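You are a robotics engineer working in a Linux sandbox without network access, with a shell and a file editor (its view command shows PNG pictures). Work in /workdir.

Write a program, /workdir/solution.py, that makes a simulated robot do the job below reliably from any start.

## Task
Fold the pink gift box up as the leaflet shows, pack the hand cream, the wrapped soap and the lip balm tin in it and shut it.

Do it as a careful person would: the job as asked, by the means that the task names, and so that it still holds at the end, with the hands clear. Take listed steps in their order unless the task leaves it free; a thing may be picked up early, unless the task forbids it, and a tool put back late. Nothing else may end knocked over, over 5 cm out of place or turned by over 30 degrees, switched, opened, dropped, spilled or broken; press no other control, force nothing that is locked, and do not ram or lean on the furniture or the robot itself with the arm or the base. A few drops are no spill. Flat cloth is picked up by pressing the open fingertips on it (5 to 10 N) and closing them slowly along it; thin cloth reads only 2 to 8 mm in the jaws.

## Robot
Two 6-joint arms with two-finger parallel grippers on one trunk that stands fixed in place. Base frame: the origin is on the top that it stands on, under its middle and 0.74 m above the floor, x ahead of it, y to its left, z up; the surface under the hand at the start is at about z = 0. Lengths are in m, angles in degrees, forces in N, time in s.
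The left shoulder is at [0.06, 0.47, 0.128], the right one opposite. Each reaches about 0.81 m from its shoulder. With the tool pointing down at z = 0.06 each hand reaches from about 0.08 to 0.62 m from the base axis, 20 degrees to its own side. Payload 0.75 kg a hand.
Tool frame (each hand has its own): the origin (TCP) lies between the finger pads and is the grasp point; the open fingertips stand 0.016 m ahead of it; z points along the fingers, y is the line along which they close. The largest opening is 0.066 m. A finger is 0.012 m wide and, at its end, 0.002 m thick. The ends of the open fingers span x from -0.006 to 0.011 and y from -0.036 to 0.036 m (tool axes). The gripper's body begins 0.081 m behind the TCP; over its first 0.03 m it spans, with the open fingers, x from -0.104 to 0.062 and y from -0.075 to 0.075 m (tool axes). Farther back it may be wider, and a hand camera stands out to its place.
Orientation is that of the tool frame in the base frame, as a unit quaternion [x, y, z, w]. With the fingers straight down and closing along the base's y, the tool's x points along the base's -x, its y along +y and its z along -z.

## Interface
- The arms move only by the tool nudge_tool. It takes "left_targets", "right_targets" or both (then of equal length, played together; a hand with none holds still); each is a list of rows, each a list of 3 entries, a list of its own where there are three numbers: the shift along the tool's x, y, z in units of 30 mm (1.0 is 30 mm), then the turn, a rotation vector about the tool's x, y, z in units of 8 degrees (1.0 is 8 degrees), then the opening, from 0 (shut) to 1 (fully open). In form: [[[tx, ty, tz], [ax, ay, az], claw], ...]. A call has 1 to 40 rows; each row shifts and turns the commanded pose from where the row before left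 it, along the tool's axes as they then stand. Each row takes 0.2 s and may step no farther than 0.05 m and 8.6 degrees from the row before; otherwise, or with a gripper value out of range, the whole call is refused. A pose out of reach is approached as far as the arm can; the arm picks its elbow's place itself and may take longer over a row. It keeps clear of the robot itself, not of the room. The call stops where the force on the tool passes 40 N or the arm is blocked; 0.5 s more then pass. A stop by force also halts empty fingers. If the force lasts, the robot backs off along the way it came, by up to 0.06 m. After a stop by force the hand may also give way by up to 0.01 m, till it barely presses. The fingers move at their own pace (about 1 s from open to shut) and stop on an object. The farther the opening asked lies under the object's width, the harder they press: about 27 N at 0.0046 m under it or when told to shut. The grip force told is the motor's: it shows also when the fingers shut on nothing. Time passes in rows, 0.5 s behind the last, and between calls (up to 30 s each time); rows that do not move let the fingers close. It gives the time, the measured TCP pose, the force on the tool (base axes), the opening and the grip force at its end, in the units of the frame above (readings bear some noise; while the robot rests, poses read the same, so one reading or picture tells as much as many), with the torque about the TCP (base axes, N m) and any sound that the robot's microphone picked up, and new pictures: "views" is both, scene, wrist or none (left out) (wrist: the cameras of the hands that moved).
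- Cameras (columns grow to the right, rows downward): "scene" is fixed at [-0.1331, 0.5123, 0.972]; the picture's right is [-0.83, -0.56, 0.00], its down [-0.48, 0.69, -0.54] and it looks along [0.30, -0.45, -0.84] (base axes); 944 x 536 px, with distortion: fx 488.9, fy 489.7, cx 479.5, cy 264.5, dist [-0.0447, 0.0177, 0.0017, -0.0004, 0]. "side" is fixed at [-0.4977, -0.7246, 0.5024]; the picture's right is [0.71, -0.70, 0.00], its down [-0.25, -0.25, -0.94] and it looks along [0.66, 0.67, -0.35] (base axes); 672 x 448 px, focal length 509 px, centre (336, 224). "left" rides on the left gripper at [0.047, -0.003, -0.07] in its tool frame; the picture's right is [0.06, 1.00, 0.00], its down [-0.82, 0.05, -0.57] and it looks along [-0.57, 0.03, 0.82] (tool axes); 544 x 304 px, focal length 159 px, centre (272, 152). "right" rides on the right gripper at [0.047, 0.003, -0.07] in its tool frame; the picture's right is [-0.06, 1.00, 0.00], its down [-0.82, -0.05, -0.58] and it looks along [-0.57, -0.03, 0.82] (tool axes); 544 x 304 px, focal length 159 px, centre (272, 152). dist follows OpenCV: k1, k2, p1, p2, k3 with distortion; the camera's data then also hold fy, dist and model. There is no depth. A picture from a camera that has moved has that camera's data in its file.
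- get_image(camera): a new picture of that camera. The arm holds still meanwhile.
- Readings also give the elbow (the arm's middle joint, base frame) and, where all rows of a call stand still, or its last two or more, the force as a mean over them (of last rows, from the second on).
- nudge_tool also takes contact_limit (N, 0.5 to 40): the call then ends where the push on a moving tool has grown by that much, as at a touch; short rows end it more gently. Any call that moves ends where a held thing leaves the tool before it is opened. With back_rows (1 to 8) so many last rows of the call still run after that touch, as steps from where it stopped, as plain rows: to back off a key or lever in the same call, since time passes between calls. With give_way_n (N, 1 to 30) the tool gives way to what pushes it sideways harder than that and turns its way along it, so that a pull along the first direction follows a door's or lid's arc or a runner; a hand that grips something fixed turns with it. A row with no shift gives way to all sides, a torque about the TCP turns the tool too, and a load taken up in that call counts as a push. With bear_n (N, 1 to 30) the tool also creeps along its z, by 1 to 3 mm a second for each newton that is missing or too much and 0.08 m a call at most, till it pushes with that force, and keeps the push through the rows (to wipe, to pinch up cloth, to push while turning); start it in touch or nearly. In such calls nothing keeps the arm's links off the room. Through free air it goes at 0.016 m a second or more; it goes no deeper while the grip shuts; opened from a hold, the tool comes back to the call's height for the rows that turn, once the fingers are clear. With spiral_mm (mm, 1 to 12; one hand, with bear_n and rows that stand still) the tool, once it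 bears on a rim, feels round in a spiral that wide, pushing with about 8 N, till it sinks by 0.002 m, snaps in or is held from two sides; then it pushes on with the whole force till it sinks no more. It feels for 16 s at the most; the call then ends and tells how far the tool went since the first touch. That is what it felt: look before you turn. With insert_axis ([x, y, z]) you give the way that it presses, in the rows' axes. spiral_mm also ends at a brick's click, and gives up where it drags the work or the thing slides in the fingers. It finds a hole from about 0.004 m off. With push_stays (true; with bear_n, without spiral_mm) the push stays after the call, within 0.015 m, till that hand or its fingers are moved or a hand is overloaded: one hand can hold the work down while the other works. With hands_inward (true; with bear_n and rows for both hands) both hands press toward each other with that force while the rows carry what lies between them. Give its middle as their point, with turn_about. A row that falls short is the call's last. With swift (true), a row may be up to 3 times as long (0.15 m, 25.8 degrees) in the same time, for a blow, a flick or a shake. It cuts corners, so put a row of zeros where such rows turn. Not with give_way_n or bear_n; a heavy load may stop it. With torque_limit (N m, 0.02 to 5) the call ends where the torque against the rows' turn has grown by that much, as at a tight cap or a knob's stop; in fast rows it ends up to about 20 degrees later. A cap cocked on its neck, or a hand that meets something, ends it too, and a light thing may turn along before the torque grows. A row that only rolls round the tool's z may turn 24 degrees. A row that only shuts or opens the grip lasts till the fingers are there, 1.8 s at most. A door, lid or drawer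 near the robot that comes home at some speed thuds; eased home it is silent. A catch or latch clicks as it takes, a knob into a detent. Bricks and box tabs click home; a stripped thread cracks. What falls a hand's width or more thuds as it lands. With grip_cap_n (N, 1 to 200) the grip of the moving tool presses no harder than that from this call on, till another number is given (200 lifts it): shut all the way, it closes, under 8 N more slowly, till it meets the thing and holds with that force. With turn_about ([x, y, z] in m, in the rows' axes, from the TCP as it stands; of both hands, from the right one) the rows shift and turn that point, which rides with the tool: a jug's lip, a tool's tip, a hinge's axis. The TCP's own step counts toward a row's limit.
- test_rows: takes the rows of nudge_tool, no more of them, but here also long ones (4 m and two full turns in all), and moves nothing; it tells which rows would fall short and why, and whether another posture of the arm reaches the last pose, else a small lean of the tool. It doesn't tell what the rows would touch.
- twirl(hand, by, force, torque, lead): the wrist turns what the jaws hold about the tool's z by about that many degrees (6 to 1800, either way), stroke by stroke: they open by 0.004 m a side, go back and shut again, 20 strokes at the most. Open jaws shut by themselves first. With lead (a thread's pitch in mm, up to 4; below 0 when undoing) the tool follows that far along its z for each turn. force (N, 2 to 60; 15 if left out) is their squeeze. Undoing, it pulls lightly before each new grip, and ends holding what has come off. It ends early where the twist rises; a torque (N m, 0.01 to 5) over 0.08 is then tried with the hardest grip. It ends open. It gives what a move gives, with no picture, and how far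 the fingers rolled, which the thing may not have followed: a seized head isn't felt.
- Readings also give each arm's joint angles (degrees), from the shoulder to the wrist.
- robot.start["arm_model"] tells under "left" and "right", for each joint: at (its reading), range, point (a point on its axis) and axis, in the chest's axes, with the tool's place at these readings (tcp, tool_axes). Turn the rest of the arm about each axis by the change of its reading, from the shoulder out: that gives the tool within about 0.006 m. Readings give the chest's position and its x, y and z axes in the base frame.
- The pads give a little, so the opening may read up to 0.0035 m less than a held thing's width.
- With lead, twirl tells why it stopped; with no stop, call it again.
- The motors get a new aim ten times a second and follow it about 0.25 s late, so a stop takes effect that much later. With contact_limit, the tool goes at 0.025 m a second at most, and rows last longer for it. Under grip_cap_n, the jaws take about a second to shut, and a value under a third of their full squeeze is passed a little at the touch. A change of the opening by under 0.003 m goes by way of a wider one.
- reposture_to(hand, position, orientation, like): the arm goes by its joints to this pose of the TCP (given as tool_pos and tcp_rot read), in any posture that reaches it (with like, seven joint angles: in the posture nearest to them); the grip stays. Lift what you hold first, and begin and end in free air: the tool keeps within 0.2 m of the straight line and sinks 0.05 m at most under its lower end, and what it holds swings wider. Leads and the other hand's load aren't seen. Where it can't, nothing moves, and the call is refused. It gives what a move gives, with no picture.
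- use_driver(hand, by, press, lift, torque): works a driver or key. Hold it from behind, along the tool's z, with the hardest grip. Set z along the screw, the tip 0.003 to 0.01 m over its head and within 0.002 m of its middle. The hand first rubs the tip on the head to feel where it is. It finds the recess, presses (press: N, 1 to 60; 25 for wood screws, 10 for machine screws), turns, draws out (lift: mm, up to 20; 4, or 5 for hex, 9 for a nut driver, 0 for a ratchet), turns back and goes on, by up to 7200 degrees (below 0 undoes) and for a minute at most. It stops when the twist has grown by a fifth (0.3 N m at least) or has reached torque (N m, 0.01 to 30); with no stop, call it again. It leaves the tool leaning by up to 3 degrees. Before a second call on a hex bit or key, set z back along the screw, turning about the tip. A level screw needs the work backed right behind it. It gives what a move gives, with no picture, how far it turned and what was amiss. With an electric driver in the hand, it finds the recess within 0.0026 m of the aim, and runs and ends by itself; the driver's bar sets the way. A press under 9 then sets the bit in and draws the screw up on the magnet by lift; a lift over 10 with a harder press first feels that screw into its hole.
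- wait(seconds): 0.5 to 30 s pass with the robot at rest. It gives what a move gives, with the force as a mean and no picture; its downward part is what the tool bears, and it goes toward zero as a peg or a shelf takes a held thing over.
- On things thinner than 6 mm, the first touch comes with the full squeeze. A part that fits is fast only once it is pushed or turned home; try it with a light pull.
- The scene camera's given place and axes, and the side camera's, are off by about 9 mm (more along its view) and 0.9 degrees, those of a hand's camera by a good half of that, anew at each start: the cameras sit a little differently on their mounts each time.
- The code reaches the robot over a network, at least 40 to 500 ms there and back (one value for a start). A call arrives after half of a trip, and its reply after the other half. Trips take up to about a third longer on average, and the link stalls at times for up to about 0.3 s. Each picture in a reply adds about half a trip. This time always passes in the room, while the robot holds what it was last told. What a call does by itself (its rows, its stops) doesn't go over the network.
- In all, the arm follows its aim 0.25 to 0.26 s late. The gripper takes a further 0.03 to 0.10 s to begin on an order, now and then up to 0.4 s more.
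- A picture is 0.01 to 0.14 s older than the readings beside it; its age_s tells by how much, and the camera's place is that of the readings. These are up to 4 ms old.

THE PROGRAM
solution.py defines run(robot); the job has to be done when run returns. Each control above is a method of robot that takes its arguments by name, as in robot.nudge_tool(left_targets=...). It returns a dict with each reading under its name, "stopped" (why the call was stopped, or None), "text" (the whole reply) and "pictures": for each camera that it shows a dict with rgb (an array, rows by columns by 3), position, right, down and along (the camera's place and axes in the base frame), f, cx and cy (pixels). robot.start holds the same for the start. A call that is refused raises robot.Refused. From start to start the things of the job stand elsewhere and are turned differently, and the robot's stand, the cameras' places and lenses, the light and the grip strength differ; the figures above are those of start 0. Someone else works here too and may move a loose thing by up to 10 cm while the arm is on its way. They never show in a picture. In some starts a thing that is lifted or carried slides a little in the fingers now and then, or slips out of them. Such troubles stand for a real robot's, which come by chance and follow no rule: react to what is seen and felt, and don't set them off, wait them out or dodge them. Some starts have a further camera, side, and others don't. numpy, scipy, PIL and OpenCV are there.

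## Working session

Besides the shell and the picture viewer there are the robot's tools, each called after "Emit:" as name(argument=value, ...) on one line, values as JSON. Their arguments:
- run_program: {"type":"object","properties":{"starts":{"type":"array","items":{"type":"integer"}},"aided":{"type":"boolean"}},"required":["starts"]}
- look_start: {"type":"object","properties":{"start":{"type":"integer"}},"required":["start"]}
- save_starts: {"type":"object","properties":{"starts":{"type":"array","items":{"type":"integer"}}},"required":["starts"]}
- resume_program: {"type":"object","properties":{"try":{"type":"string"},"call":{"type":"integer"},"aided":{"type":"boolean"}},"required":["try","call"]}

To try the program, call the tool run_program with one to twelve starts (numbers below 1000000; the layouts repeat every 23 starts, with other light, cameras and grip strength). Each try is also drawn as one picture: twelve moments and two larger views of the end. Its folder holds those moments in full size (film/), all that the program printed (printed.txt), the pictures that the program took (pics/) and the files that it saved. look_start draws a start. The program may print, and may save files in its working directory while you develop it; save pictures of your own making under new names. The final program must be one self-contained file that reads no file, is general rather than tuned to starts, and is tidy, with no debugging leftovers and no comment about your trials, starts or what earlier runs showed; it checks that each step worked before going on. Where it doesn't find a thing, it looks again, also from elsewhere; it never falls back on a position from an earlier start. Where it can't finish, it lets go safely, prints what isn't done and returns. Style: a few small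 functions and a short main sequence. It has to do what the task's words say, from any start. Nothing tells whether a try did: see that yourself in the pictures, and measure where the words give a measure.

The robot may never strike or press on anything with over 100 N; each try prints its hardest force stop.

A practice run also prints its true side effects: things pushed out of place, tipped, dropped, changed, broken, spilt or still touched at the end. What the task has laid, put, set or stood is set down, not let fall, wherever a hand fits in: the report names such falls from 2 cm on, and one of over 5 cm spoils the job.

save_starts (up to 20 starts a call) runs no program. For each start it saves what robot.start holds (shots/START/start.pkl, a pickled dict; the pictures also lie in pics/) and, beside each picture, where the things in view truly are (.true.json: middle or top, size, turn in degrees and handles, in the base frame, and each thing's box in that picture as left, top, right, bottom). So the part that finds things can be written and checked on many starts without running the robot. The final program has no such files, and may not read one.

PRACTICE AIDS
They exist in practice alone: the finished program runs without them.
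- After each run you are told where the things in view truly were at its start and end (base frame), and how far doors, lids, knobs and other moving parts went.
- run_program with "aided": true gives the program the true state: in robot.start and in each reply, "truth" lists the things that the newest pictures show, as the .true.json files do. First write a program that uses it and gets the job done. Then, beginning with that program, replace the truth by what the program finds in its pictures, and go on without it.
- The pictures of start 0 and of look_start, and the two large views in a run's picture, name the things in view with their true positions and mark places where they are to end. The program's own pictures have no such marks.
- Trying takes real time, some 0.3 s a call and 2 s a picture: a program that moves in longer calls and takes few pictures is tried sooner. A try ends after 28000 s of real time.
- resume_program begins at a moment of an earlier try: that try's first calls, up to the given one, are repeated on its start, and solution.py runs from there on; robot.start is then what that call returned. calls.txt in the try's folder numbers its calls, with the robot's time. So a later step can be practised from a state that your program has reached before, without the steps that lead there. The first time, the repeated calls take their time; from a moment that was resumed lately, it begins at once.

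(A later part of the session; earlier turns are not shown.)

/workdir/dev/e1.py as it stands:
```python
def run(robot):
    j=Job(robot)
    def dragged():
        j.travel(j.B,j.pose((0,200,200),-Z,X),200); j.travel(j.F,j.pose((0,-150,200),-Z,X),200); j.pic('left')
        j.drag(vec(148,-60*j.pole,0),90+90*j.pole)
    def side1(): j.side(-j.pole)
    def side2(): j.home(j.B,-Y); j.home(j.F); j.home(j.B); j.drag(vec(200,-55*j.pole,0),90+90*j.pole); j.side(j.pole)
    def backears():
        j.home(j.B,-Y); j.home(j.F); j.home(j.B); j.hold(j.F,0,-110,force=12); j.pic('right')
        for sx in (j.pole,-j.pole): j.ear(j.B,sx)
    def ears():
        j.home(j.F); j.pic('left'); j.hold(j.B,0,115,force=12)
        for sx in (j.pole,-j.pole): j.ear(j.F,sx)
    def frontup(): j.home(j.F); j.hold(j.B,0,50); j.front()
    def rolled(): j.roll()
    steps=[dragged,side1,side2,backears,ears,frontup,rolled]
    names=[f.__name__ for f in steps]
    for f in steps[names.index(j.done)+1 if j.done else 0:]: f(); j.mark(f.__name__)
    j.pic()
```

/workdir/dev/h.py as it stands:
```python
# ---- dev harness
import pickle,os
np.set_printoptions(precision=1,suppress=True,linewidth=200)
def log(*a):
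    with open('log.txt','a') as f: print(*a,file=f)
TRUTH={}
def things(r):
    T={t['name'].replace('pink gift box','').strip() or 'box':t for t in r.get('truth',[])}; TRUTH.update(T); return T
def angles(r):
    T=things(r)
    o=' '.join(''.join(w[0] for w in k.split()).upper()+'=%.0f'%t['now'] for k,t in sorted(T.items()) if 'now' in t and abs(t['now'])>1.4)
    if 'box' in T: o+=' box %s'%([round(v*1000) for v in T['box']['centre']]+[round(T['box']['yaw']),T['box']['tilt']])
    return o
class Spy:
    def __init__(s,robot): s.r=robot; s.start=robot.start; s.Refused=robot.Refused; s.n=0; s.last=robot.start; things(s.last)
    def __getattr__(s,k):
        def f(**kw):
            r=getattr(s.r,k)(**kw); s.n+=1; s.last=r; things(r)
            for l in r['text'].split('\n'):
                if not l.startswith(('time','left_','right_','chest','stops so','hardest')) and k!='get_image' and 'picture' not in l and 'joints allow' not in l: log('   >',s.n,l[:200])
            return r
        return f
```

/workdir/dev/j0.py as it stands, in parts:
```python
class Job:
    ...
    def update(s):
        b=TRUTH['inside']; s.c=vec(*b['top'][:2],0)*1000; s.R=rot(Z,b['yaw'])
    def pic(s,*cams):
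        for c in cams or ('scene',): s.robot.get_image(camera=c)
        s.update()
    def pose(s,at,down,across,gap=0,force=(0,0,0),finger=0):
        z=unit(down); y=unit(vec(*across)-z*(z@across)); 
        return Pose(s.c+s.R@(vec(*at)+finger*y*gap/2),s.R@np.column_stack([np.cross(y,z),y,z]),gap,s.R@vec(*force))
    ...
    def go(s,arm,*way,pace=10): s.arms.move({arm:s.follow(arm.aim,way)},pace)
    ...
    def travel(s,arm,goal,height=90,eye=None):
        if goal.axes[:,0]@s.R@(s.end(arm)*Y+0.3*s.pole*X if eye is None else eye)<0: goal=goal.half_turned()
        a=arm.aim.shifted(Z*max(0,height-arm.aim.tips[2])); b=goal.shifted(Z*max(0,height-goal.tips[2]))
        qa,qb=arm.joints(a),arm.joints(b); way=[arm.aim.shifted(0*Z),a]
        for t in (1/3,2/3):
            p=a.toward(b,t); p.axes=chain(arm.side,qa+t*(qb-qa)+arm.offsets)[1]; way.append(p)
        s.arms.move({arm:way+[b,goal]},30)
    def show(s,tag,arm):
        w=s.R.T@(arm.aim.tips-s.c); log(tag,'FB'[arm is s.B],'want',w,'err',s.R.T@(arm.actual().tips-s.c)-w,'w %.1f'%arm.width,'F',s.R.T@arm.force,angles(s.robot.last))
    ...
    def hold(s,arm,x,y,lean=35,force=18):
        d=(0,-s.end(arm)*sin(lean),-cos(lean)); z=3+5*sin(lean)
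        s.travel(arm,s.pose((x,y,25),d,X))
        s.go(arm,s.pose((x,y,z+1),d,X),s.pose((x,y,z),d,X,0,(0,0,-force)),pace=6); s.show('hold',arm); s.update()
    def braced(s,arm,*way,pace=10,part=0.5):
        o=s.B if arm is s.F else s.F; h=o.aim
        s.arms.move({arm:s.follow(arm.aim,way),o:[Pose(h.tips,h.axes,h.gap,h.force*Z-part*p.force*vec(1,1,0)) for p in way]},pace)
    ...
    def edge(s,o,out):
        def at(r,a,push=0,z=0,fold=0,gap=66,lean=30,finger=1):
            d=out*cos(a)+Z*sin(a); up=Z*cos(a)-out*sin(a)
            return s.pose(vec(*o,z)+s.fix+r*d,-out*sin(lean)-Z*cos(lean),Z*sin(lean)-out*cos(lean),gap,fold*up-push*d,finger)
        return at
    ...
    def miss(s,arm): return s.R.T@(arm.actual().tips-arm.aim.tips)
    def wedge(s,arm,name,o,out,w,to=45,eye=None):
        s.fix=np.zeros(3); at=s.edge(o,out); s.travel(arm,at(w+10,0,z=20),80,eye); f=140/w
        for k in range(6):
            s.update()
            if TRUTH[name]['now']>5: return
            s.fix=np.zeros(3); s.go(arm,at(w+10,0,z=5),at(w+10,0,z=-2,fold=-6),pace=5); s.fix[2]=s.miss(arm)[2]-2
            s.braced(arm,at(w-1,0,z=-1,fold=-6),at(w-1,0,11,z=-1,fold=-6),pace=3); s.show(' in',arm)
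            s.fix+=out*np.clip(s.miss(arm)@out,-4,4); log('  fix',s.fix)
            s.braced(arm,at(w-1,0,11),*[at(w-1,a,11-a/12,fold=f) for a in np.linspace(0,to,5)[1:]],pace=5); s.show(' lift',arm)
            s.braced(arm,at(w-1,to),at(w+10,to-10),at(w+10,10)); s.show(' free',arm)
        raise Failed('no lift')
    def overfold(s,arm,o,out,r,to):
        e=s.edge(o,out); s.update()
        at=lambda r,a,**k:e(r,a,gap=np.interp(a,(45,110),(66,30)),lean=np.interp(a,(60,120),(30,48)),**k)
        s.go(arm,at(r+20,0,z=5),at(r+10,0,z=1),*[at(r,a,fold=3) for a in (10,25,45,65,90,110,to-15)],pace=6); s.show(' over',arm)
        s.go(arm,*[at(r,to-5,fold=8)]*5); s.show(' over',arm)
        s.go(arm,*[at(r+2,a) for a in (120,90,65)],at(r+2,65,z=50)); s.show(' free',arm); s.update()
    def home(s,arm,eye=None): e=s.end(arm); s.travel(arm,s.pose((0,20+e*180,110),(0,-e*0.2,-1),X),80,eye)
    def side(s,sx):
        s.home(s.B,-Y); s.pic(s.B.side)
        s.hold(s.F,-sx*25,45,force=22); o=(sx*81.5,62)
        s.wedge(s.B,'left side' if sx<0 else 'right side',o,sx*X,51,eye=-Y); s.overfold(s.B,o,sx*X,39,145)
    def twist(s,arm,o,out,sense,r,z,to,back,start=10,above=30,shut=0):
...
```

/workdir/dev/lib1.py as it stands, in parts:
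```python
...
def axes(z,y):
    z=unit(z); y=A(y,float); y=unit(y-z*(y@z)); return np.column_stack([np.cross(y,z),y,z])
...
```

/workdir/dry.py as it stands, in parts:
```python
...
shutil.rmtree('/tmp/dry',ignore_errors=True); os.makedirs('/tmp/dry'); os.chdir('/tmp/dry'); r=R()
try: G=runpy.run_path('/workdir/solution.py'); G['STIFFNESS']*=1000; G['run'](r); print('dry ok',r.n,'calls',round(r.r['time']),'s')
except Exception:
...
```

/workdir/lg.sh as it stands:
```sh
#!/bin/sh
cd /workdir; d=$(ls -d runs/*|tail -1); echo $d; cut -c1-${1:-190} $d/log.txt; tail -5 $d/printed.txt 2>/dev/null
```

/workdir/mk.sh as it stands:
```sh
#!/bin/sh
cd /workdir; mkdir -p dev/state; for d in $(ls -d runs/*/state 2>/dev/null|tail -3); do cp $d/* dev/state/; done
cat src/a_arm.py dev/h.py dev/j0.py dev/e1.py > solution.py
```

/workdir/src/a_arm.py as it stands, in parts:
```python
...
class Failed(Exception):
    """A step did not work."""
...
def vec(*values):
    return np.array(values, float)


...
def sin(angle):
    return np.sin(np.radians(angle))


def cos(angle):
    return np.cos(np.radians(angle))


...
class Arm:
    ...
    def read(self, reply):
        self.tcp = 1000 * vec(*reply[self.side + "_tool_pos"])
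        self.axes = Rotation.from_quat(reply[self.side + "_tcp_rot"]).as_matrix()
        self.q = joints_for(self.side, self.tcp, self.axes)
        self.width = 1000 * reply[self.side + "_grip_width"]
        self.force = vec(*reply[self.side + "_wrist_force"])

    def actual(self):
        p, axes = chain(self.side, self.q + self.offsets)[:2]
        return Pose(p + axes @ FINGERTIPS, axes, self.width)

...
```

```bash
cd /workdir; for f in dev/e3.py dev/e4.py dev/e5.py; do echo "## $f"; cat $f | cut -c1-220; done; for r in 028 029 030 031; do echo "## $r"; cut -c1-150 runs/${r}_start5/log.txt | head -14; done
```

```text
## dev/e3.py
def run(robot):
    L,R=Arm(robot,'left'),Arm(robot,'right')
    rng=np.random.default_rng(1)
    R.go([(A([0.3,-0.4,0.25]),)])
    for a,sg in ((L,1),(R,-1)):
        def to(q,n=1,hold=0):
            q0=ik(a.n,a.p,a.R); w=[]
            for i in list(range(1,n+1))+[n]*hold:
                p,Rr,_,_=fk(a.n,q0+(q-q0)*i/n); w.append((p+Rr@TIP,Rr))
            a.go(w)
        home=ik(a.n,a.p,a.R)
        for q0 in (A([-72*sg,25,-5,20,50,0.]),A([-72*sg,0,25,-30,30,0.])):
            to(q0,20)
            for k in (5,0,0,0.3,0.6,0.9,1.2,1.5,2,2.5,3,3,3,2.7,2.4,2.1,1.8,1.5,1,0.5,0,-5,0):
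                to(q0+k*A([1,-1,-1,1,1,1]),2)
            for i in range(12): to(q0+rng.uniform(-1,1,6)*[5,4,4,10,10,10],6)
        to(home,20)
    pickle.dump((robot.start,LOG),open('log.pkl','wb'))
## dev/e4.py
def run(robot):
    L,R=Arm(robot,'left'),Arm(robot,'right'); rng=np.random.default_rng(1); D=[]
    def rows(s,pc,Rc,m):
        p1,R1=s.sent; dr=Rot.from_matrix(R1.T@Rc).as_rotvec(); out=[]
        for k in range(m):
            Rk=R1@Rot.from_rotvec(dr*k/m).as_matrix()
            out.append([list(map(float,Rk.T@(pc-p1)/m/0.03)),list(map(float,np.degrees(dr/m)/8)),1.0])
        s.sent=pc,Rc; return out
    for (y,yr,z,t) in [(0.3,0.05,0.12,0.2),(0.15,-0.1,0.12,0.0),(-0.05,-0.3,0.12,0.3),(0.05,-0.2,0.15,0.7),(0.25,0.0,0.2,0.6)]:
        for s,p,sg in ((L,[0.2,y,z],-1),(R,[0.2,yr,z],1)):
            s.reset(A([0.2,-sg*0.3,0.2]),axes([0,0,-1],[-sg,0,0]))
        for s,p,sg in ((L,[0.2,y,z],-1),(R,[0.2,yr,z],1)):
            s.reset(A(p),axes([rng.uniform(-0.3,0.3),sg*t,-1],[-sg,0,0])); s.q0=ik(s.n,*s.sent); s.q=s.q0.copy()
        for i in range(30):
            kw={}
            for s in (L,R):
                if i%3==0: s.goal=s.q0+rng.uniform(-1,1,6)*[4,5,4,8,6,10]; s.d=(s.goal-s.q)
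                s.q=s.q+s.d*[0.7,0.2,0.1][i%3]; kw[s.n+'_targets']=rows(s,*fk(s.n,s.q)[:2],[5,2,1][i%3])
            r=robot.nudge_tool(**kw)
            if 'reach' in r['text'] or r['stopped']: log(r['text'][:200])
            for s in (L,R): D.append((s.n,i,s.q,toq(s.n,r[s.n+'_joint angles']),r[s.n+'_tool_pos'],r[s.n+'_tcp_rot'],r[s.n+'_wrist_force'],r[s.n+'_ft_torque']))
    pickle.dump(D,open('id.pkl','wb'))
## dev/e5.py
def run(robot):
    L,R=Arm(robot,'left'),Arm(robot,'right'); out=[]
    R.reset([0.22,-0.17,0.15],axes([0,0,-1],[-1,0,0]))
    L.reset([0.22,-0.05,0.17],axes([0,-np.cos(0.607),-np.sin(0.607)],[1,0,0]))
    for y,g in (([-1,0,0],1),([-1,0,0],0),([0,1,0],0)):
        R.go([(R.ctip(),axes([0,0,-1],y),g)]); R.go([(R.ctip(),)]*5); out.append((R.read(),robot.get_image(camera='left')['pictures']['left']))
    pickle.dump(out,open('g.pkl','wb'))
## 028
hold F want [ -0.  110.    5.9] err [3.7 0.6 4.8] w 0.1 F [-1.1  8.2 15.8]  box [181, -48, 2, -179, 0]
 down B want [-30.  380.8  -3.9] err [-0.8  1.3  6.4] w 66.2 F [ 8.5  4.2 31.6]  box [181, -47, 2, -179, 0]
 in B want [-30.  373.8  -3.9] err [-1.9  5.1  6.2] w 66.3 F [ 9.2 17.4 24.8]  box [181, -47, 2, -179, 0]
 lift B want [-30.  372.4  18.5] err [-1.  -3.6  3.2] w 66.2 F [-0.8 -0.1 -2.9]  box [181, -47, 2, -179, 0]
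 lift B want [-30.  367.   46.5] err [-0.4 -3.   3.6] w 66.2 F [-0.9 -0.2 -2.9]  box [181, -47, 2, -179, 0]
 free B want [-30.  389.6  40.1] err [1.  0.2 3.7] w 66.2 F [ 0.4 -0.1  1.9]  box [181, -47, 2, -179, 0]
 down B want [-30.  380.8  -3.9] err [-0.8  0.6  6.7] w 65.7 F [ 8.3  2.4 28.2]  box [181, -47, 2, -179, 0]
 in B want [-30.  373.8  -3.9] err [-2.1  5.1  6.3] w 66.2 F [ 8.1 14.4 23.5]  box [181, -47, 2, -179, 0]
 lift B want [-30.  372.4  18.5] err [-0.1 -2.8  3.4] w 66.2 F [-1.  -0.1 -2.3]  box [181, -47, 2, -179, 0]
 lift B want [-30.  367.   46.5] err [ 0.4 -3.1  3.4] w 66.2 F [-0.4 -0.3 -2.5]  box [181, -47, 2, -179, 0]
 free B want [-30.  389.6  40.1] err [0.5 0.5 2.6] w 66.2 F [ 0.1 -0.2  1.2]  box [181, -47, 2, -179, 0]
 down B want [-30.  380.8  -3.9] err [-0.2  1.7  6.6] w 65.7 F [ 8.4  1.6 27.7]  box [181, -47, 2, -179, 0]
 in B want [-30.  373.8  -3.9] err [-1.8  4.4  6.4] w 66.2 F [ 9.5 15.5 23.4]  box [181, -47, 2, -179, 0]
 lift B want [-30.  372.4  18.5] err [ 0.5 -2.7  3.4] w 66.2 F [-0.7 -0.3 -2.3]  box [181, -47, 2, -179, 0]
## 029
hold F want [ -0.  110.    5.9] err [4.  0.6 4.7] w 0.1 F [-1.6  7.1 14.8]  box [181, -48, 2, -179, 0]
 down B want [-30.  315.    1.9] err [-0.6 -0.2  0.9] w 66.2 F [-0.5  0.7  8.5]  box [181, -48, 2, -179, 0]
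 in B want [-30.  308.    1.9] err [-2.1  0.1  1.2] w 66.2 F [1.5 9.1 0.7]  box [181, -47, 2, -178, 0]
 lift B want [-30.  306.6  24.3] err [-2.7  0.4  0.7] w 66.2 F [-1.   8.  -2.1] L=6 box [181, -47, 2, -178, 0]
 lift B want [-30.  301.3  52.3] err [-1.7 -4.6  2.1] w 66.2 F [-0.2  0.2 -3.5]  box [181, -47, 2, -178, 0]
 free B want [-30.  323.9  45.8] err [-0.2 -0.7  1.3] w 66.2 F [-2.7 -1.3 -0.1]  box [181, -47, 2, -178, 0]
 down B want [-30.  315.    1.9] err [-0.8  0.7  1.2] w 66.2 F [1.6 1.3 9. ]  box [181, -47, 2, -178, 0]
 in B want [-30.  308.    1.9] err [-2.1  1.2  1.1] w 66.2 F [ 1.4 12.6  0. ]  box [180, -46, 2, -178, 0]
 lift B want [-30.  306.6  24.3] err [-2.8  1.5  1.2] w 66.2 F [-3.8 11.6 -1.9] L=6 box [180, -46, 2, -178, 0]
 lift B want [-30.  301.3  52.3] err [-1.7 -4.8  1.6] w 66.2 F [-1.5 -0.2 -2.1]  box [180, -46, 2, -178, 0]
 free B want [-30.  323.9  45.8] err [-0.3 -0.4  0.4] w 66.2 F [-2.9 -1.6 -0.2]  box [180, -46, 2, -178, 0]
 down B want [-30.  315.    1.9] err [-0.2  0.7  0.9] w 66.2 F [0.8 0.6 6.1]  box [180, -46, 2, -178, 0]
 in B want [-30.  308.    1.9] err [-1.6  0.6  1.2] w 66.2 F [ 3.3 13.   1. ]  box [180, -46, 2, -178, 0]
 lift B want [-30.  306.6  24.3] err [-2.1  1.1  0.2] w 66.2 F [-0.3  9.8 -2.4] L=6 box [180, -46, 2, -178, 0]
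## 030
hold F want [ 20.  -10.    5.9] err [1.  0.  3.8] w 0.1 F [-2.6 10.1 23.4]  box [181, -48, 2, -179, 0]
-4 11 0 z 5.9 6.3 [-6.  -1.7  7.1] 0.1 (z 9.8) rest 0.1
3 11 0 z 0.4 0.4 [-14.3  -3.4   0.7] 9.5 (z 8.7) 9.7 10.0 10.3 10.7 11.2 11.6 12.0 rest 0.0
10 11 0 z -0.4 -0.2 [-13.8  -2.8  -1.5] 9.0 (z 7.7) 0.0 rest 0.0
17 11 0 z -0.8 -1.4 [-15.8  -3.7   1.3] 0.4 (z 7.9) rest 0.4
24 11 0 z -0.1 -1.7 [-16.8  -2.6   0.5] 9.5 (z 8.2) 11.0 11.6 12.1 12.8 13.4 14.0 14.5 rest 0.0
10 7 0 z -0.5 -0.1 [-10.1  -3.8  -1.9] 0.4 (z 10.1) rest 0.4
10 16 0 z -0.6 -0.5 [-18.5  -0.9  -1.2] 8.8 (z 7.1) 9.5 9.9 10.2 10.8 11.4 12.0 12.5 rest 0.0
3 11 15 z 0.3 0.4 [-13.7  -3.1   6.7] 7.0 (z 6.5) 8.0 8.6 9.1 9.8 10.1 0.0 rest 0.0
10 11 15 z -0.7 -0.4 [-16.9  -4.9   9.5] 6.3 (z 7.3) 7.1 7.7 8.2 9.0 9.6 10.1 10.7 rest 0.0
17 11 15 z -1.5 -1.7 [-17.5  -6.1   7.7] 0.5 (z 8.1) rest 0.5
24 11 15 z -2.8 -2.1 [-13.1  -1.7  -0.6] 7.9 (z 6.8) 8.6 9.2 9.6 10.3 11.0 11.6 12.2 rest 0.0
## 031
hold F want [ 20.  -10.    5.9] err [1.  0.  3.8] w 0.1 F [-3.6 11.2 23.9]  box [181, -48, 2, -179, 0]
r 3 8 (50.8 1.5 0.4) [-12.4  -4.2   3.1] 0.0 -> 10.3 (50.0 1.5 9.5) 0.0
r 3 12 (50.4 2.1 0.3) [-17.2  -5.5   4.9] -0.0 -> 11.0 (49.5 2.6 10.0) 0.0
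r 3 16 (49.8 2.0 0.4) [-18.   -0.6   5. ] -0.0 -> 12.3 (48.7 2.1 11.1) 0.0
r 10 8 (50.6 1.6 -0.3) [-12.4  -6.3   3.7] 0.0 -> 0.3  0.3
r 10 12 (49.9 3.2 -0.4) [-15.7  -1.7   0. ] 0.2 -> 0.0  0.0
r 10 16 (50.9 2.6 -0.5) [-18.2  -2.4   4.5] -0.0 -> 13.3 (49.6 2.8 11.0) 0.0
r 17 8 (50.8 2.3 -1.4) [-12.4  -4.7   4.3] 0.0 -> 11.2 (49.2 1.5 10.8) 0.0
r 17 12 (50.8 2.1 -1.3) [-16.6  -4.2   3.7] -0.0 -> 0.7  0.7
r 17 16 (51.0 2.6 -1.4) [-19.3  -4.    7.3] 0.7 -> 13.2 (49.6 2.9 9.5) 0.0
r 24 8 (50.5 1.9 -2.2) [-12.2  -4.4   3.5] 0.0 -> 11.6 (48.8 1.3 9.7) 0.0
r 24 12 (50.2 2.9 -2.6) [-17.3  -5.1   6.5] 0.0 -> 11.5 (49.0 1.9 9.8) 0.0
r 24 16 (50.1 2.1 -2.3) [-20.3  -1.4   1. ] 0.0 -> 12.5 (48.0 1.7 10.1) 0.0
r 30 8 (50.4 3.7 -3.1) [-13.3  -4.    4.1] 0.0 -> 11.1 (48.9 2.8 8.5) 0.0
```

```bash
cd /workdir; cat > dev/e6.py <<'E'
def run(robot):
    j=s=Job(robot); sx=-1; arm=s.B; w=51; name='left side'
    s.home(s.B,-Y); s.pic(s.B.side)
    s.hold(s.F,-sx*25,45,force=22); o=(sx*81.5,62); out=sx*X
    e=s.edge(o,out); s.travel(arm,e(w+10,0,z=20),80,-Y)
    def st():
        a=TRUTH[name]['now']; p=arm.actual(); y=p.axes[:,1]*np.sign(p.axes[2,1]); t=s.R.T@(p.tips-y*arm.width/2-s.c)-vec(*o,1.5)
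        f=s.R.T@arm.force; d=out*cos(a)+Z*sin(a); up=Z*cos(a)-out*sin(a)
        return '%4.1f (%.1f %.1f|%2.0f %2.0f)'%(a,t@d,t@up,f@d,f@up)
    for lean,press,push in ((30,6,11),(30,6,11),(30,12,11),(30,12,11),(30,6,16),(30,6,16),(30,3,7),(30,3,7),(42,6,11),(42,6,11),(42,12,11),(18,6,11),(18,6,11),(8,6,11),(8,6,11)):
        at=lambda *a,**k:e(*a,lean=lean,**k)
        s.update(); s.fix=np.zeros(3); s.go(arm,at(w+10,0,z=5),at(w+10,0,z=-2,fold=-press),pace=5); s.fix[2]=s.miss(arm)[2]-2
        s.braced(arm,at(w-1,0,z=-1,fold=-press),at(w-1,0,push,z=-1,fold=-press),pace=3); L=[st()]
        roll=np.degrees(arm.actual().axes[2,0])
        s.fix+=out*np.clip(s.miss(arm)@out,-4,4)
        s.braced(arm,at(w-1,0,push),pace=5); L.append(st())
        for a in (3,7,12):
            s.braced(arm,at(w-1,a,push,fold=a/5),pace=5); L.append(st())
        s.braced(arm,at(w-1,12),at(w+10,10)); log(lean,press,push,'roll %.1f'%roll,*L,'rest',TRUTH[name]['now'])
E
./mk.sh; cat src/a_arm.py dev/h.py dev/j0.py dev/e6.py > solution.py
```

```text
(no output)
```

Emit:
resume_program(try="039_start5", call=10, aided=true)

```text
start 5: the program ran to its end; ended at 180 s after 110 calls; force stops 0; side effects: gift is still touched; picture: runs/041_start5/film.png
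truly, at the start (base frame, m): pink gift box middle [0.166, -0.078, 0.002], turned -175.0 degrees; hand cream middle [0.233, 0.257, 0.019], turned -99.0 degrees; pink gift box inside top [0.166, -0.079, 0.003], turned -175.0 degrees; wrapped soap middle [0.16, 0.268, 0.019], turned -99.0 degrees; lip balm tin middle [0.085, 0.28, 0.019], turned -99.0 degrees; pink gift box left front ear middle [0.264, 0.043, 0.002], turned to -0.0 degrees (shut 90.0, open 0.0); pink gift box left side middle [0.273, -0.069, 0.002], turned to -0.0 degrees (shut 90.0, open 0.0); gift box leaflet middle [0.501, 0.029, 0.133], turned -83.0 degrees; pink gift box front wall middle [0.157, 0.034, 0.002], turned to -0.0 degrees (shut 90.0, open 0.0); pink gift box wall top middle [0.155, 0.063, 0.002], turned to -0.0 degrees (shut 90.0, open 0.0); pink gift box inner wall middle [0.153, 0.091, 0.002], turned to -0.0 degrees (shut 90.0, open 0.0); pink gift box left back ear middle [0.282, -0.181, 0.002], turned to 0.0 degrees (shut 90.0, open 0.0); pink gift box back wall middle [0.175, -0.19, 0.002], turned to -0.0 degrees (shut 90.0, open 0.0); pink gift box right front ear middle [0.05, 0.026, 0.002], turned to -0.0 degrees (shut 90.0, open 0.0); pink gift box right side middle [0.059, -0.086, 0.002], turned to -0.0 degrees (shut 90.0, open 0.0); gift goods board middle [0.158, 0.268, 0.005], turned -99.0 degrees
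truly, at the end (base frame, m): pink gift box middle [0.148, -0.056, 0.002], turned -180.0 degrees; hand cream middle [0.233, 0.257, 0.019], turned -99.0 degrees; pink gift box inside top [0.148, -0.057, 0.003], turned -180.0 degrees; wrapped soap middle [0.16, 0.268, 0.019], turned -99.0 degrees; lip balm tin middle [0.085, 0.28, 0.019], turned -99.0 degrees; pink gift box left back ear middle [0.255, -0.167, 0.002], turned to 0.1 degrees (shut 90.0, open 0.0); pink gift box left side middle [0.255, -0.055, 0.002], turned to 0.0 degrees (shut 90.0, open 0.0); pink gift box back wall middle [0.148, -0.168, 0.002], turned to 0.1 degrees (shut 90.0, open 0.0); pink gift box right side middle [0.04, -0.056, 0.002], turned to 0.1 degrees (shut 90.0, open 0.0); pink gift box right back ear middle [0.041, -0.168, 0.002], turned to 0.2 degrees (shut 90.0, open 0.0); pink gift box front wall middle [0.147, 0.057, 0.002], turned to -0.0 degrees (shut 90.0, open 0.0); pink gift box left lid wing middle [0.246, -0.278, 0.002], turned to 0.2 degrees (shut 90.0, open 0.0); pink gift box right front ear middle [0.04, 0.056, 0.002], turned to 0.0 degrees (shut 90.0, open 0.0); pink gift box left front ear middle [0.254, 0.057, 0.002], turned to 0.0 degrees (shut 90.0, open 0.0); pink gift box lid middle [0.149, -0.275, 0.002], turned to -0.1 degrees (shut 90.0, open 0.0); pink gift box wall top middle [0.147, 0.086, 0.002], turned to 0.2 degrees (shut 90.0, open 0.0)
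truly, parts that move: pink gift box left front ear turns from 90 (shut) to 0 (open) degrees: -0 at the start, -0 to -0 on the way, 0 at the end; pink gift box left side turns from 90 (shut) to 0 (open) degrees: -0 at the start, -0 to 11.7 on the way, 0 at the end; pink gift box front wall turns from 90 (shut) to 0 (open) degrees: -0 at the start, -0 to -0 on the way, -0 at the end; pink gift box wall top turns from 90 (shut) to 0 (open) degrees: -0 at the start, -0 to 0.2 on the way, 0.2 at the end; pink gift box inner wall turns from 90 (shut) to 0 (open) degrees: -0 at the start, -0 to -0 on the way, -0 at the end; pink gift box left back ear turns from 90 (shut) to 0 (open) degrees: 0 at the start, 0 to 0.1 on the way, 0.1 at the end; pink gift box back wall turns from 90 (shut) to 0 (open) degrees: -0 at the start, -0.1 to 0.1 on the way, 0.1 at the end; pink gift box right front ear turns from 90 (shut) to 0 (open) degrees: -0 at the start, -0 to -0 on the way, 0 at the end
```

```bash
cd /workdir; ./lg.sh
```

```text
runs/041_start5
hold F want [25.  45.   5.9] err [1.3 0.1 3.6] w 0.1 F [-2.3  9.7 19.7]  box [149, -59, 2, -179, 0]
30 6 11 roll 0.1  0.1 (49.8 2.0|13  3)  1.2 (49.7 2.8| 9 -2)  2.1 (49.3 3.9|11 -3)  5.7 (49.6 3.8|10 -3) 10.4 (49.9 3.7|10 -5) rest 0.0
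30 6 11 roll 0.0  0.0 (49.6 2.2|13  4)  0.8 (49.7 2.2|12 -2)  1.4 (49.4 3.7|10 -3)  4.0 (49.5 4.0|10 -3)  9.1 (49.5 4.1|11 -5) rest 0.0
30 12 11 roll 0.1  0.0 (49.6 2.1|12 10)  1.2 (49.4 2.5| 9 -3)  1.4 (49.1 4.1|10 -3)  5.0 (49.4 4.1|10 -3)  9.6 (49.6 4.1|10 -5) rest 0.0
30 12 11 roll -0.2  0.0 (49.2 2.0|14  8)  1.3 (49.3 2.2|11 -3)  2.0 (49.3 3.6|11 -2)  6.1 (49.3 4.1|10 -3) 10.0 (49.7 4.1|12 -6) rest 0.0
30 6 16 roll 0.0  0.0 (49.2 2.0|18  5)  0.7 (49.2 2.0|17 -3)  3.0 (49.0 2.3|16 -4)  5.6 (49.2 3.9|15 -3) 10.6 (49.3 4.1|15 -4) rest 0.0
30 6 16 roll 0.1  0.0 (49.9 2.0|21  6)  1.9 (49.9 2.3|17 -2)  3.4 (49.8 3.9|16 -2)  6.6 (49.8 3.8|16 -4) 11.4 (50.1 3.9|16 -5) rest 0.0
30 3 7 roll 0.1  0.0 (50.6 2.2|10  3)  0.5 (50.7 3.4| 6 -3)  0.0 (41.2 6.4| 2 -2)  0.0 (40.1 8.0|-0 -2)  0.0 (39.0 12.8| 1 -1) rest 0.0
30 3 7 roll 0.2  0.0 (50.8 2.1| 9  1)  0.7 (50.8 3.0| 6 -2)  0.0 (41.3 6.1|-0 -2)  0.0 (40.4 8.1|-1 -2)  0.0 (39.1 12.6| 0 -2) rest 0.0
42 6 11 roll 0.0  0.0 (50.9 2.6|13  3)  0.7 (50.4 4.0| 9 -2)  2.5 (50.8 4.3|11 -2)  4.9 (50.8 4.1|10 -4) 10.3 (51.2 4.1|11 -4) rest 0.0
42 6 11 roll 0.1  0.0 (50.7 2.5|16  5)  0.7 (50.5 4.2|10 -1)  2.2 (50.7 4.0|11 -2)  4.0 (50.5 3.9|12 -3)  8.7 (50.8 4.1|11 -4) rest 0.1
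42 12 11 roll 0.1  0.1 (50.7 2.4|14  9)  0.1 (50.3 4.3|10 -2)  1.3 (50.5 4.6|12 -2)  4.4 (50.5 4.6|12 -3)  9.3 (50.9 4.6|11 -4) rest 0.0
18 6 11 roll 0.3  0.0 (50.2 1.2|16  6)  2.1 (50.4 1.4|12 -4)  3.6 (50.4 1.4|12 -4)  6.7 (50.3 1.6|12 -4) 10.9 (50.3 1.2|13 -6) rest 0.0
18 6 11 roll -0.1  0.0 (49.8 1.5|13  3)  1.5 (50.2 1.3|12 -2)  3.3 (50.3 1.5|11 -3)  6.7 (50.5 1.5|12 -5)  0.0 (38.0 11.8| 0 -2) rest 0.0
8 6 11 roll 0.1  0.1 (50.1 0.6|15  2)  2.4 (49.9 0.7|11 -3)  3.7 (50.2 0.8|12 -3)  6.2 (50.1 0.9|11 -4) 11.7 (50.4 0.9|12 -6) rest 0.0
8 6 11 roll 0.2  0.0 (50.0 0.6|16  4)  2.0 (49.8 0.7|12 -3)  2.8 (49.9 0.7|12 -4)  6.2 (50.4 0.9|11 -5) 10.2 (50.4 0.8|11 -6) rest 0.0
```

```bash
cd /workdir; python - <<'E'
s=open('dev/j0.py').read()
a=s.index('    def wedge('); b=s.index('    def overfold')
s=s[:a]+'''    def wedge(s,arm,name,o,out,w,to=50,eye=None,P=18,lean=10):
        s.fix=np.zeros(3); e=s.edge(o,out); at=lambda *a,**k:e(*a,lean=lean,**k); s.travel(arm,at(w+10,0,z=20),80,eye); f=170/w
        for k in range(6):
            s.update()
            if TRUTH[name]['now']>7: return
            s.fix=np.zeros(3); s.go(arm,at(w+10,0,z=5),at(w+10,0,z=-2,fold=-8),pace=5); s.fix[2]=s.miss(arm)[2]-2
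            s.braced(arm,at(w-1,0,z=-1,fold=-8),at(w-1,0,P,z=-1,fold=-8),pace=3); s.show(' in',arm)
            s.fix+=out*np.clip(s.miss(arm)@out,-4,4); log('  fix',s.fix)
            s.braced(arm,at(w-1,0,P),*[at(w-1,a,P-a/10,fold=f) for a in np.linspace(0,to,5)[1:]],pace=5); s.show(' lift',arm)
            s.braced(arm,at(w-1,to),at(w+10,to-10),at(w+10,10)); s.show(' free',arm)
        raise Failed('no lift')
'''+s[b:]
s=s.replace("force=22); o=","force=29); o=").replace("sx*X,39,145)","sx*X,39,160)")
s=s.replace("(10,25,45,65,90,110,to-15)","(10,25,45,65,90,110,130,to-15)")
open('dev/j0.py','w').write(s)
E
./mk.sh; python dry.py dragged
```

```text
NEAR {'hands': 17, 'leaflet': -3} run:370>side1:358>side:328>overfold:321
NEAR {'hands': 18} run:370>side1:358>side:328>overfold:322
NEAR {'hands': 20} run:370>side1:358>side:328>overfold:323
NEAR {'hands': 19} run:370>side2:359>side:328>wedge:308>travel:275
NEAR {'hands': 20} run:370>side2:359>side:328>wedge:312
NEAR {'hands': 16} run:370>side2:359>side:328>wedge:313>braced:285
NEAR {'hands': 8} run:370>side2:359>side:328>wedge:315>braced:285
NEAR {'hands': 13} run:370>side2:359>side:328>wedge:316>braced:285
NEAR {'hands': 18} run:370>side2:359>side:328>overfold:321
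NEAR {'hands': 19} run:370>side2:359>side:328>overfold:322
NEAR {'hands': 17} run:370>side2:359>side:328>overfold:323
NEAR {'pole': 4} run:370>ears:365>ear:339>twist:335
NEAR {'pole': -11} run:370>ears:365>ear:339>twist:336
NEAR {'pole': -4} run:370>ears:365>ear:339>twist:337
dry ok 100 calls 320 s
```

Emit:
resume_program(try="039_start5", call=10, aided=true)

```text
start 5: the program crashed; ended at 37 s after 4 calls; force stops 0; side effects: gift is still touched; picture: runs/042_start5/film.png
truly, at the start (base frame, m): pink gift box middle [0.166, -0.078, 0.002], turned -175.0 degrees; hand cream middle [0.233, 0.257, 0.019], turned -99.0 degrees; pink gift box inside top [0.166, -0.079, 0.003], turned -175.0 degrees; wrapped soap middle [0.16, 0.268, 0.019], turned -99.0 degrees; lip balm tin middle [0.085, 0.28, 0.019], turned -99.0 degrees; pink gift box left front ear middle [0.264, 0.043, 0.002], turned to -0.0 degrees (shut 90.0, open 0.0); pink gift box left side middle [0.273, -0.069, 0.002], turned to -0.0 degrees (shut 90.0, open 0.0); gift box leaflet middle [0.501, 0.029, 0.133], turned -83.0 degrees; pink gift box front wall middle [0.157, 0.034, 0.002], turned to -0.0 degrees (shut 90.0, open 0.0); pink gift box wall top middle [0.155, 0.063, 0.002], turned to -0.0 degrees (shut 90.0, open 0.0); pink gift box inner wall middle [0.153, 0.091, 0.002], turned to -0.0 degrees (shut 90.0, open 0.0); pink gift box left back ear middle [0.282, -0.181, 0.002], turned to 0.0 degrees (shut 90.0, open 0.0); pink gift box back wall middle [0.175, -0.19, 0.002], turned to -0.0 degrees (shut 90.0, open 0.0); pink gift box right front ear middle [0.05, 0.026, 0.002], turned to -0.0 degrees (shut 90.0, open 0.0); pink gift box right side middle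 [0.059, -0.086, 0.002], turned to -0.0 degrees (shut 90.0, open 0.0); gift goods board middle [0.158, 0.268, 0.005], turned -99.0 degrees
truly, at the end (base frame, m): pink gift box middle [0.149, -0.059, 0.002], turned -179.0 degrees; hand cream middle [0.233, 0.257, 0.019], turned -99.0 degrees; pink gift box inside top [0.149, -0.061, 0.003], turned -179.0 degrees; wrapped soap middle [0.16, 0.268, 0.019], turned -99.0 degrees; lip balm tin middle [0.085, 0.28, 0.019], turned -99.0 degrees; pink gift box back wall middle [0.151, -0.171, 0.002], turned to 0.1 degrees (shut 90.0, open 0.0); pink gift box right side middle [0.042, -0.06, 0.002], turned to 0.1 degrees (shut 90.0, open 0.0); pink gift box right back ear middle [0.044, -0.172, 0.002], turned to 0.1 degrees (shut 90.0, open 0.0); pink gift box lid middle [0.152, -0.278, 0.002], turned to -0.1 degrees (shut 90.0, open 0.0); pink gift box left side middle [0.256, -0.057, 0.002], turned to 0.0 degrees (shut 90.0, open 0.0); pink gift box left back ear middle [0.258, -0.169, 0.002], turned to 0.1 degrees (shut 90.0, open 0.0); pink gift box front wall middle [0.147, 0.053, 0.002], turned to 0.0 degrees (shut 90.0, open 0.0); pink gift box left lid wing middle [0.249, -0.28, 0.002], turned to 0.2 degrees (shut 90.0, open 0.0); pink gift box right lid wing middle [0.055, -0.283, 0.002], turned to 0.2 degrees (shut 90.0, open 0.0); pink gift box lid flap middle [0.154, -0.381, 0.002], turned to 0.0 degrees (shut 90.0, open 0.0); pink gift box right front ear middle [0.04, 0.052, 0.002], turned to 0.0 degrees (shut 90.0, open 0.0)
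truly, parts that move: pink gift box left front ear turns from 90 (shut) to 0 (open) degrees: -0 at the start, -0 to -0 on the way, 0 at the end; pink gift box left side turns from 90 (shut) to 0 (open) degrees: -0 at the start, -0 to -0 on the way, 0 at the end; pink gift box front wall turns from 90 (shut) to 0 (open) degrees: -0 at the start, -0 to -0 on the way, 0 at the end; pink gift box wall top turns from 90 (shut) to 0 (open) degrees: -0 at the start, -0 to 0.2 on the way, 0.2 at the end; pink gift box inner wall turns from 90 (shut) to 0 (open) degrees: -0 at the start, -0 to -0 on the way, -0 at the end; pink gift box left back ear turns from 90 (shut) to 0 (open) degrees: 0 at the start, 0 to 0.1 on the way, 0.1 at the end; pink gift box back wall turns from 90 (shut) to 0 (open) degrees: -0 at the start, -0 to 0.1 on the way, 0.1 at the end; pink gift box right front ear turns from 90 (shut) to 0 (open) degrees: -0 at the start, -0 to -0 on the way, 0 at the end
Traceback (most recent call last):
  File "solution.py", line 370, in run
    for f in steps[names.index(j.done)+1 if j.done else 0:]: f(); j.mark(f.__name__)
                                                             ~^^
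  File "solution.py", line 358, in side1
    def side1(): j.side(-j.pole)
                 ~~~~~~^^^^^^^^^
  File "solution.py", line 327, in side
    s.hold(s.F,-sx*25,45,force=29); o=(sx*81.5,62)
    ~~~~~~^^^^^^^^^^^^^^^^^^^^^^^^
  File "solution.py", line 282, in hold
    s.go(arm,s.pose((x,y,z+1),d,X),s.pose((x,y,z),d,X,0,(0,0,-force)),pace=6); s.show('hold',arm); s.update()
    ~~~~^^^^^^^^^^^^^^^^^^^^^^^^^^^^^^^^^^^^^^^^^^^^^^^^^^^^^^^^^^^^^^^^^^^^^
  File "solution.py", line 267, in go
    def go(s,arm,*way,pace=10): s.arms.move({arm:s.follow(arm.aim,way)},pace)
                                ~~~~~~~~~~~^^^^^^^^^^^^^^^^^^^^^^^^^^^^^^^^^^
  File "solution.py", line 196, in move
    self.send(rows)
    ~~~~~~~~~^^^^^^
  File "solution.py", line 209, in send
    raise Stopped(cut)
<run_path>.Stopped: a pose was out of reach
```

```bash
cd /workdir; ./lg.sh | sed 's/want \[[^]]*\] //' | grep -v "^hold\|grip\|drag"
```

```text
runs/042_start5
   > 14 left hand out of reach, approached as far as the arm can: row 11 (row 11: the arm would meet the robot's body; short by 0.005 m and 1.0 degrees)
    self.send(rows)
    ~~~~~~~~~^^^^^^
  File "solution.py", line 209, in send
    raise Stopped(cut)
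<run_path>.Stopped: a pose was out of reach
```

```bash
cd /workdir; sed -i "s/G\['STIFFNESS'\]\*=1000/G['STIFFNESS']*=1 if len(sys.argv)>2 else 1000/" dry.py; python dry.py dragged c | head -4; python - <<'E'
s=open('dev/j0.py').read()
a=s.index('    def overfold'); b=s.index('    def home')
s=s[:a]+'''    def sweep(s,o,out,w,deep=11):
        def at(a,fold=0,off=0,z=0,gap=None):
            lean=np.interp(a,(60,120),(20,48)); gap=np.interp(a,(45,110),(66,30)) if gap is None else gap
            d=out*cos(a)+Z*sin(a); up=Z*cos(a)-out*sin(a); down=-out*sin(lean)-Z*cos(lean)
            p=vec(*o,1.5+z)+w*d-1.5*up+deep*(down if a+lean<90 else -d)+off*out
            return s.pose(p,down,Z*sin(lean)-out*cos(lean),gap,fold*up,1)
        return at
    def overfold(s,arm,o,out,w,to):
        s.update(); at=s.sweep(o,out,w)
        s.go(arm,at(17,off=12),*[at(a,3) for a in (17,30,45,65,90,110,130,to-15)],pace=6); s.show(' over',arm)
        s.go(arm,*[at(to-5,8)]*5); s.show(' over',arm)
        s.go(arm,*[at(a) for a in (120,90,65)],at(65,z=50)); s.show(' free',arm); s.update()
'''+s[b:]
s=s.replace("sx*X,39,160)","sx*X,51,160)")
open('dev/j0.py','w').write(s)
E
sed -i 's/vec(148,-60/vec(165,-75/' dev/e1.py; ./mk.sh; echo; python dry.py 5 c | head -12
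```

```text
NEAR {'pole': -6, 'table': -16} run:370>side1:358>side:327>hold:282
NEAR {'pole': -6, 'table': -16} run:370>side1:358>side:328>wedge:308>travel:275
NEAR {'pole': -6, 'leaflet': -3, 'table': -16} run:370>side1:358>side:328>overfold:321
NEAR {'pole': -6, 'table': -16} run:370>side1:358>side:328>overfold:322

NEAR {'hands': 4} run:376>side1:364>side:334>wedge:313>braced:285
NEAR {'hands': 1} run:376>side1:364>side:334>wedge:315>braced:285
NEAR {'hands': 11} run:376>side1:364>side:334>wedge:316>braced:285
NEAR {'table': 5} run:376>side2:365>side:333>hold:282
NEAR {'table': 5} run:376>side2:365>side:334>wedge:308>travel:275
NEAR {'table': 5} run:376>side2:365>side:334>wedge:312
NEAR {'hands': 2, 'table': 4} run:376>side2:365>side:334>wedge:313>braced:285
    def side2(): j.home(j.B,-Y); j.home(j.F); j.home(j.B); j.drag(vec(200,-55*j.pole,0),90+90*j.pole); j.side(j.pole)
                                                                                                       
  File "/workdir/solution.py", line 334, in side
    s.wedge(s.B,'left side' if sx<0 else 'right side',o,sx*X,51,eye=-Y); s.overfold(s.B,o,sx*X,51,160)
    
```

```bash
cd /workdir; sed -i 's/P=18,lean=10/P=18,lean=14/; s/at=lambda \*a,\*\*k:e(\*a,lean=lean,\*\*k)/at=lambda *a,**k:e(*a,lean=lean,gap=42,**k)/' dev/j0.py; ./mk.sh; python dry.py 5 c | head -6
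```

```text
NEAR {'leaflet': -3} run:376>side1:364>side:334>wedge:312
NEAR {'hands': 20} run:376>side1:364>side:334>wedge:313>braced:285
NEAR {'hands': 17} run:376>side1:364>side:334>wedge:315>braced:285
NEAR {'table': 5} run:376>side2:365>side:333>hold:282
NEAR {'table': 5} run:376>side2:365>side:334>wedge:308>travel:275
NEAR {'table': 5} run:376>side2:365>side:334>wedge:312
```

Emit:
run_program(starts=[5], aided=true)

```text
start 5: the program crashed; ended at 102 s after 39 calls; force stops 0; side effects: gift is still touched; picture: runs/043_start5/film.png
truly, at the start (base frame, m): pink gift box middle [0.166, -0.078, 0.002], turned -175.0 degrees; hand cream middle [0.233, 0.257, 0.019], turned -99.0 degrees; pink gift box inside top [0.166, -0.079, 0.003], turned -175.0 degrees; wrapped soap middle [0.16, 0.268, 0.019], turned -99.0 degrees; lip balm tin middle [0.085, 0.28, 0.019], turned -99.0 degrees; pink gift box left front ear middle [0.264, 0.043, 0.002], turned to -0.0 degrees (shut 90.0, open 0.0); pink gift box left side middle [0.273, -0.069, 0.002], turned to -0.0 degrees (shut 90.0, open 0.0); gift box leaflet middle [0.501, 0.029, 0.133], turned -83.0 degrees; pink gift box front wall middle [0.157, 0.034, 0.002], turned to -0.0 degrees (shut 90.0, open 0.0); pink gift box wall top middle [0.155, 0.063, 0.002], turned to -0.0 degrees (shut 90.0, open 0.0); pink gift box inner wall middle [0.153, 0.091, 0.002], turned to -0.0 degrees (shut 90.0, open 0.0); pink gift box left back ear middle [0.282, -0.181, 0.002], turned to 0.0 degrees (shut 90.0, open 0.0); pink gift box back wall middle [0.175, -0.19, 0.002], turned to -0.0 degrees (shut 90.0, open 0.0); pink gift box right front ear middle [0.05, 0.026, 0.002], turned to -0.0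 degrees (shut 90.0, open 0.0); pink gift box right side middle [0.059, -0.086, 0.002], turned to -0.0 degrees (shut 90.0, open 0.0); gift goods board middle [0.158, 0.268, 0.005], turned -99.0 degrees
truly, at the end (base frame, m): pink gift box middle [0.167, -0.07, 0.001], turned -179.0 degrees; hand cream middle [0.233, 0.257, 0.019], turned -99.0 degrees; pink gift box inside top [0.167, -0.071, 0.003], turned -179.0 degrees; wrapped soap middle [0.16, 0.268, 0.019], turned -99.0 degrees; lip balm tin middle [0.085, 0.28, 0.019], turned -99.0 degrees; pink gift box left back ear middle [0.276, -0.18, 0.002], turned to 0.1 degrees (shut 90.0, open 0.0); pink gift box left side middle [0.275, -0.068, 0.002], turned to 0.1 degrees (shut 90.0, open 0.0); pink gift box back wall middle [0.169, -0.182, 0.002], turned to 0.2 degrees (shut 90.0, open 0.0); pink gift box right side middle [0.06, -0.071, 0.002], turned to 0.1 degrees (shut 90.0, open 0.0); pink gift box right back ear middle [0.062, -0.183, 0.002], turned to 0.1 degrees (shut 90.0, open 0.0); pink gift box front wall middle [0.166, 0.043, 0.002], turned to -0.0 degrees (shut 90.0, open 0.0); pink gift box left lid wing middle [0.267, -0.291, 0.002], turned to 0.2 degrees (shut 90.0, open 0.0); pink gift box right front ear middle [0.059, 0.042, 0.002], turned to 0.0 degrees (shut 90.0, open 0.0); pink gift box left front ear middle [0.273, 0.044, 0.002], turned to 0.0 degrees (shut 90.0, open 0.0); pink gift box lid middle [0.17, -0.289, 0.002], turned to -0.1 degrees (shut 90.0, open 0.0); pink gift box wall top middle [0.166, 0.072, 0.002], turned to 0.3 degrees (shut 90.0, open 0.0)
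truly, parts that move: pink gift box left front ear turns from 90 (shut) to 0 (open) degrees: -0 at the start, -0 to -0 on the way, 0 at the end; pink gift box left side turns from 90 (shut) to 0 (open) degrees: -0 at the start, -0 to 0.1 on the way, 0.1 at the end; pink gift box front wall turns from 90 (shut) to 0 (open) degrees: -0 at the start, -0 to -0 on the way, -0 at the end; pink gift box wall top turns from 90 (shut) to 0 (open) degrees: -0 at the start, -0 to 0.3 on the way, 0.3 at the end; pink gift box inner wall turns from 90 (shut) to 0 (open) degrees: -0 at the start, -0 to -0 on the way, -0 at the end; pink gift box left back ear turns from 90 (shut) to 0 (open) degrees: 0 at the start, 0 to 0.1 on the way, 0.1 at the end; pink gift box back wall turns from 90 (shut) to 0 (open) degrees: -0 at the start, -0.1 to 0.2 on the way, 0.2 at the end; pink gift box right front ear turns from 90 (shut) to 0 (open) degrees: -0 at the start, -0 to -0 on the way, 0 at the end
Traceback (most recent call last):
  File "solution.py", line 376, in run
    for f in steps[names.index(j.done)+1 if j.done else 0:]: f(); j.mark(f.__name__)
                                                             ~^^
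  File "solution.py", line 364, in side1
    def side1(): j.side(-j.pole)
                 ~~~~~~^^^^^^^^^
  File "solution.py", line 334, in side
    s.wedge(s.B,'left side' if sx<0 else 'right side',o,sx*X,51,eye=-Y); s.overfold(s.B,o,sx*X,51,160)
    ~~~~~~~^^^^^^^^^^^^^^^^^^^^^^^^^^^^^^^^^^^^^^^^^^^^^^^^^^^^^^^^^^^^
  File "solution.py", line 317, in wedge
    raise Failed('no lift')
<run_path>.Failed: no lift
```

```bash
cd /workdir; ./lg.sh | sed 's/want \[[^]]*\] //' | grep -v "^hold\|grip\|drag"
```

```text
runs/043_start5
 in B err [1.6 0.9 1.5] w 44.4 F [-18.7  -2.3  10.6]  box [167, -72, 2, -179, 0]
  fix [1.6 0.  2.4]
 lift B err [14.   1.1 -5.8] w 42.1 F [-2.1 -2.5 -1.4]  box [167, -71, 2, -179, 0]
 free B err [-2.4  0.4  0.8] w 42.1 F [2.4 2.8 1.5]  box [167, -71, 2, -179, 0]
 in B err [1.9 1.6 1.4] w 44.7 F [-18.4  -1.8   9.8]  box [167, -71, 2, -179, 0]
  fix [1.9 0.  2.5]
 lift B err [14.6 -0.1 -6.3] w 42.2 F [-1.9 -3.7 -1.4]  box [167, -71, 2, -179, 0]
 free B err [-0.9  1.   1.1] w 42.2 F [ 1.3  2.3 -0.2]  box [167, -70, 2, -179, 0]
 in B err [1.5 1.9 1.7] w 44.4 F [-18.   -2.1  11.8]  box [167, -70, 2, -179, 0]
  fix [1.5 0.  2.3]
 lift B err [15.7  1.  -6.6] w 42.4 F [-1.5 -2.5 -1.4]  box [167, -70, 2, -179, 0]
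 free B err [-0.6  0.8  0.5] w 42.4 F [1.5 2.  0.9]  box [167, -70, 2, -179, 0]
 in B err [1.9 2.  1.7] w 44.3 F [-17.7  -3.4  10.8]  box [167, -70, 2, -179, 0]
  fix [1.9 0.  2.3]
 lift B err [14.9  0.8 -4.7] w 42.3 F [-2.4 -2.6 -1.5]  box [167, -70, 2, -179, 0]
 free B err [-1.7  2.   0.5] w 42.3 F [1.8 2.6 1.1]  box [167, -70, 2, -179, 0]
 in B err [1.5 2.7 1.4] w 44.6 F [-19.4  -3.4  11. ]  box [167, -70, 2, -179, 0]
  fix [1.5 0.  2.3]
 lift B err [14.3  0.5 -5. ] w 42.3 F [-1.3 -2.7 -1.1]  box [167, -70, 2, -179, 0]
 free B err [-1.   2.3  0.9] w 42.3 F [1.6 1.7 0.8]  box [167, -70, 2, -179, 0]
 in B err [1.5 2.9 1.5] w 44.5 F [-19.7  -1.9  10.8]  box [167, -70, 2, -179, 0]
  fix [1.5 0.  2.3]
 lift B err [15.3  1.5 -4.4] w 42.5 F [-2.2 -3.1 -0.3]  box [167, -70, 2, -179, 0]
 free B err [-2.1  1.9  1.8] w 42.5 F [2.  1.9 0.2]  box [167, -70, 1, -179, 0]
    s.wedge(s.B,'left side' if sx<0 else 'right side',o,sx*X,51,eye=-Y); s.overfold(s.B,o,sx*X,51,160)
    ~~~~~~~^^^^^^^^^^^^^^^^^^^^^^^^^^^^^^^^^^^^^^^^^^^^^^^^^^^^^^^^^^^^
  File "solution.py", line 317, in wedge
    raise Failed('no lift')
<run_path>.Failed: no lift
```

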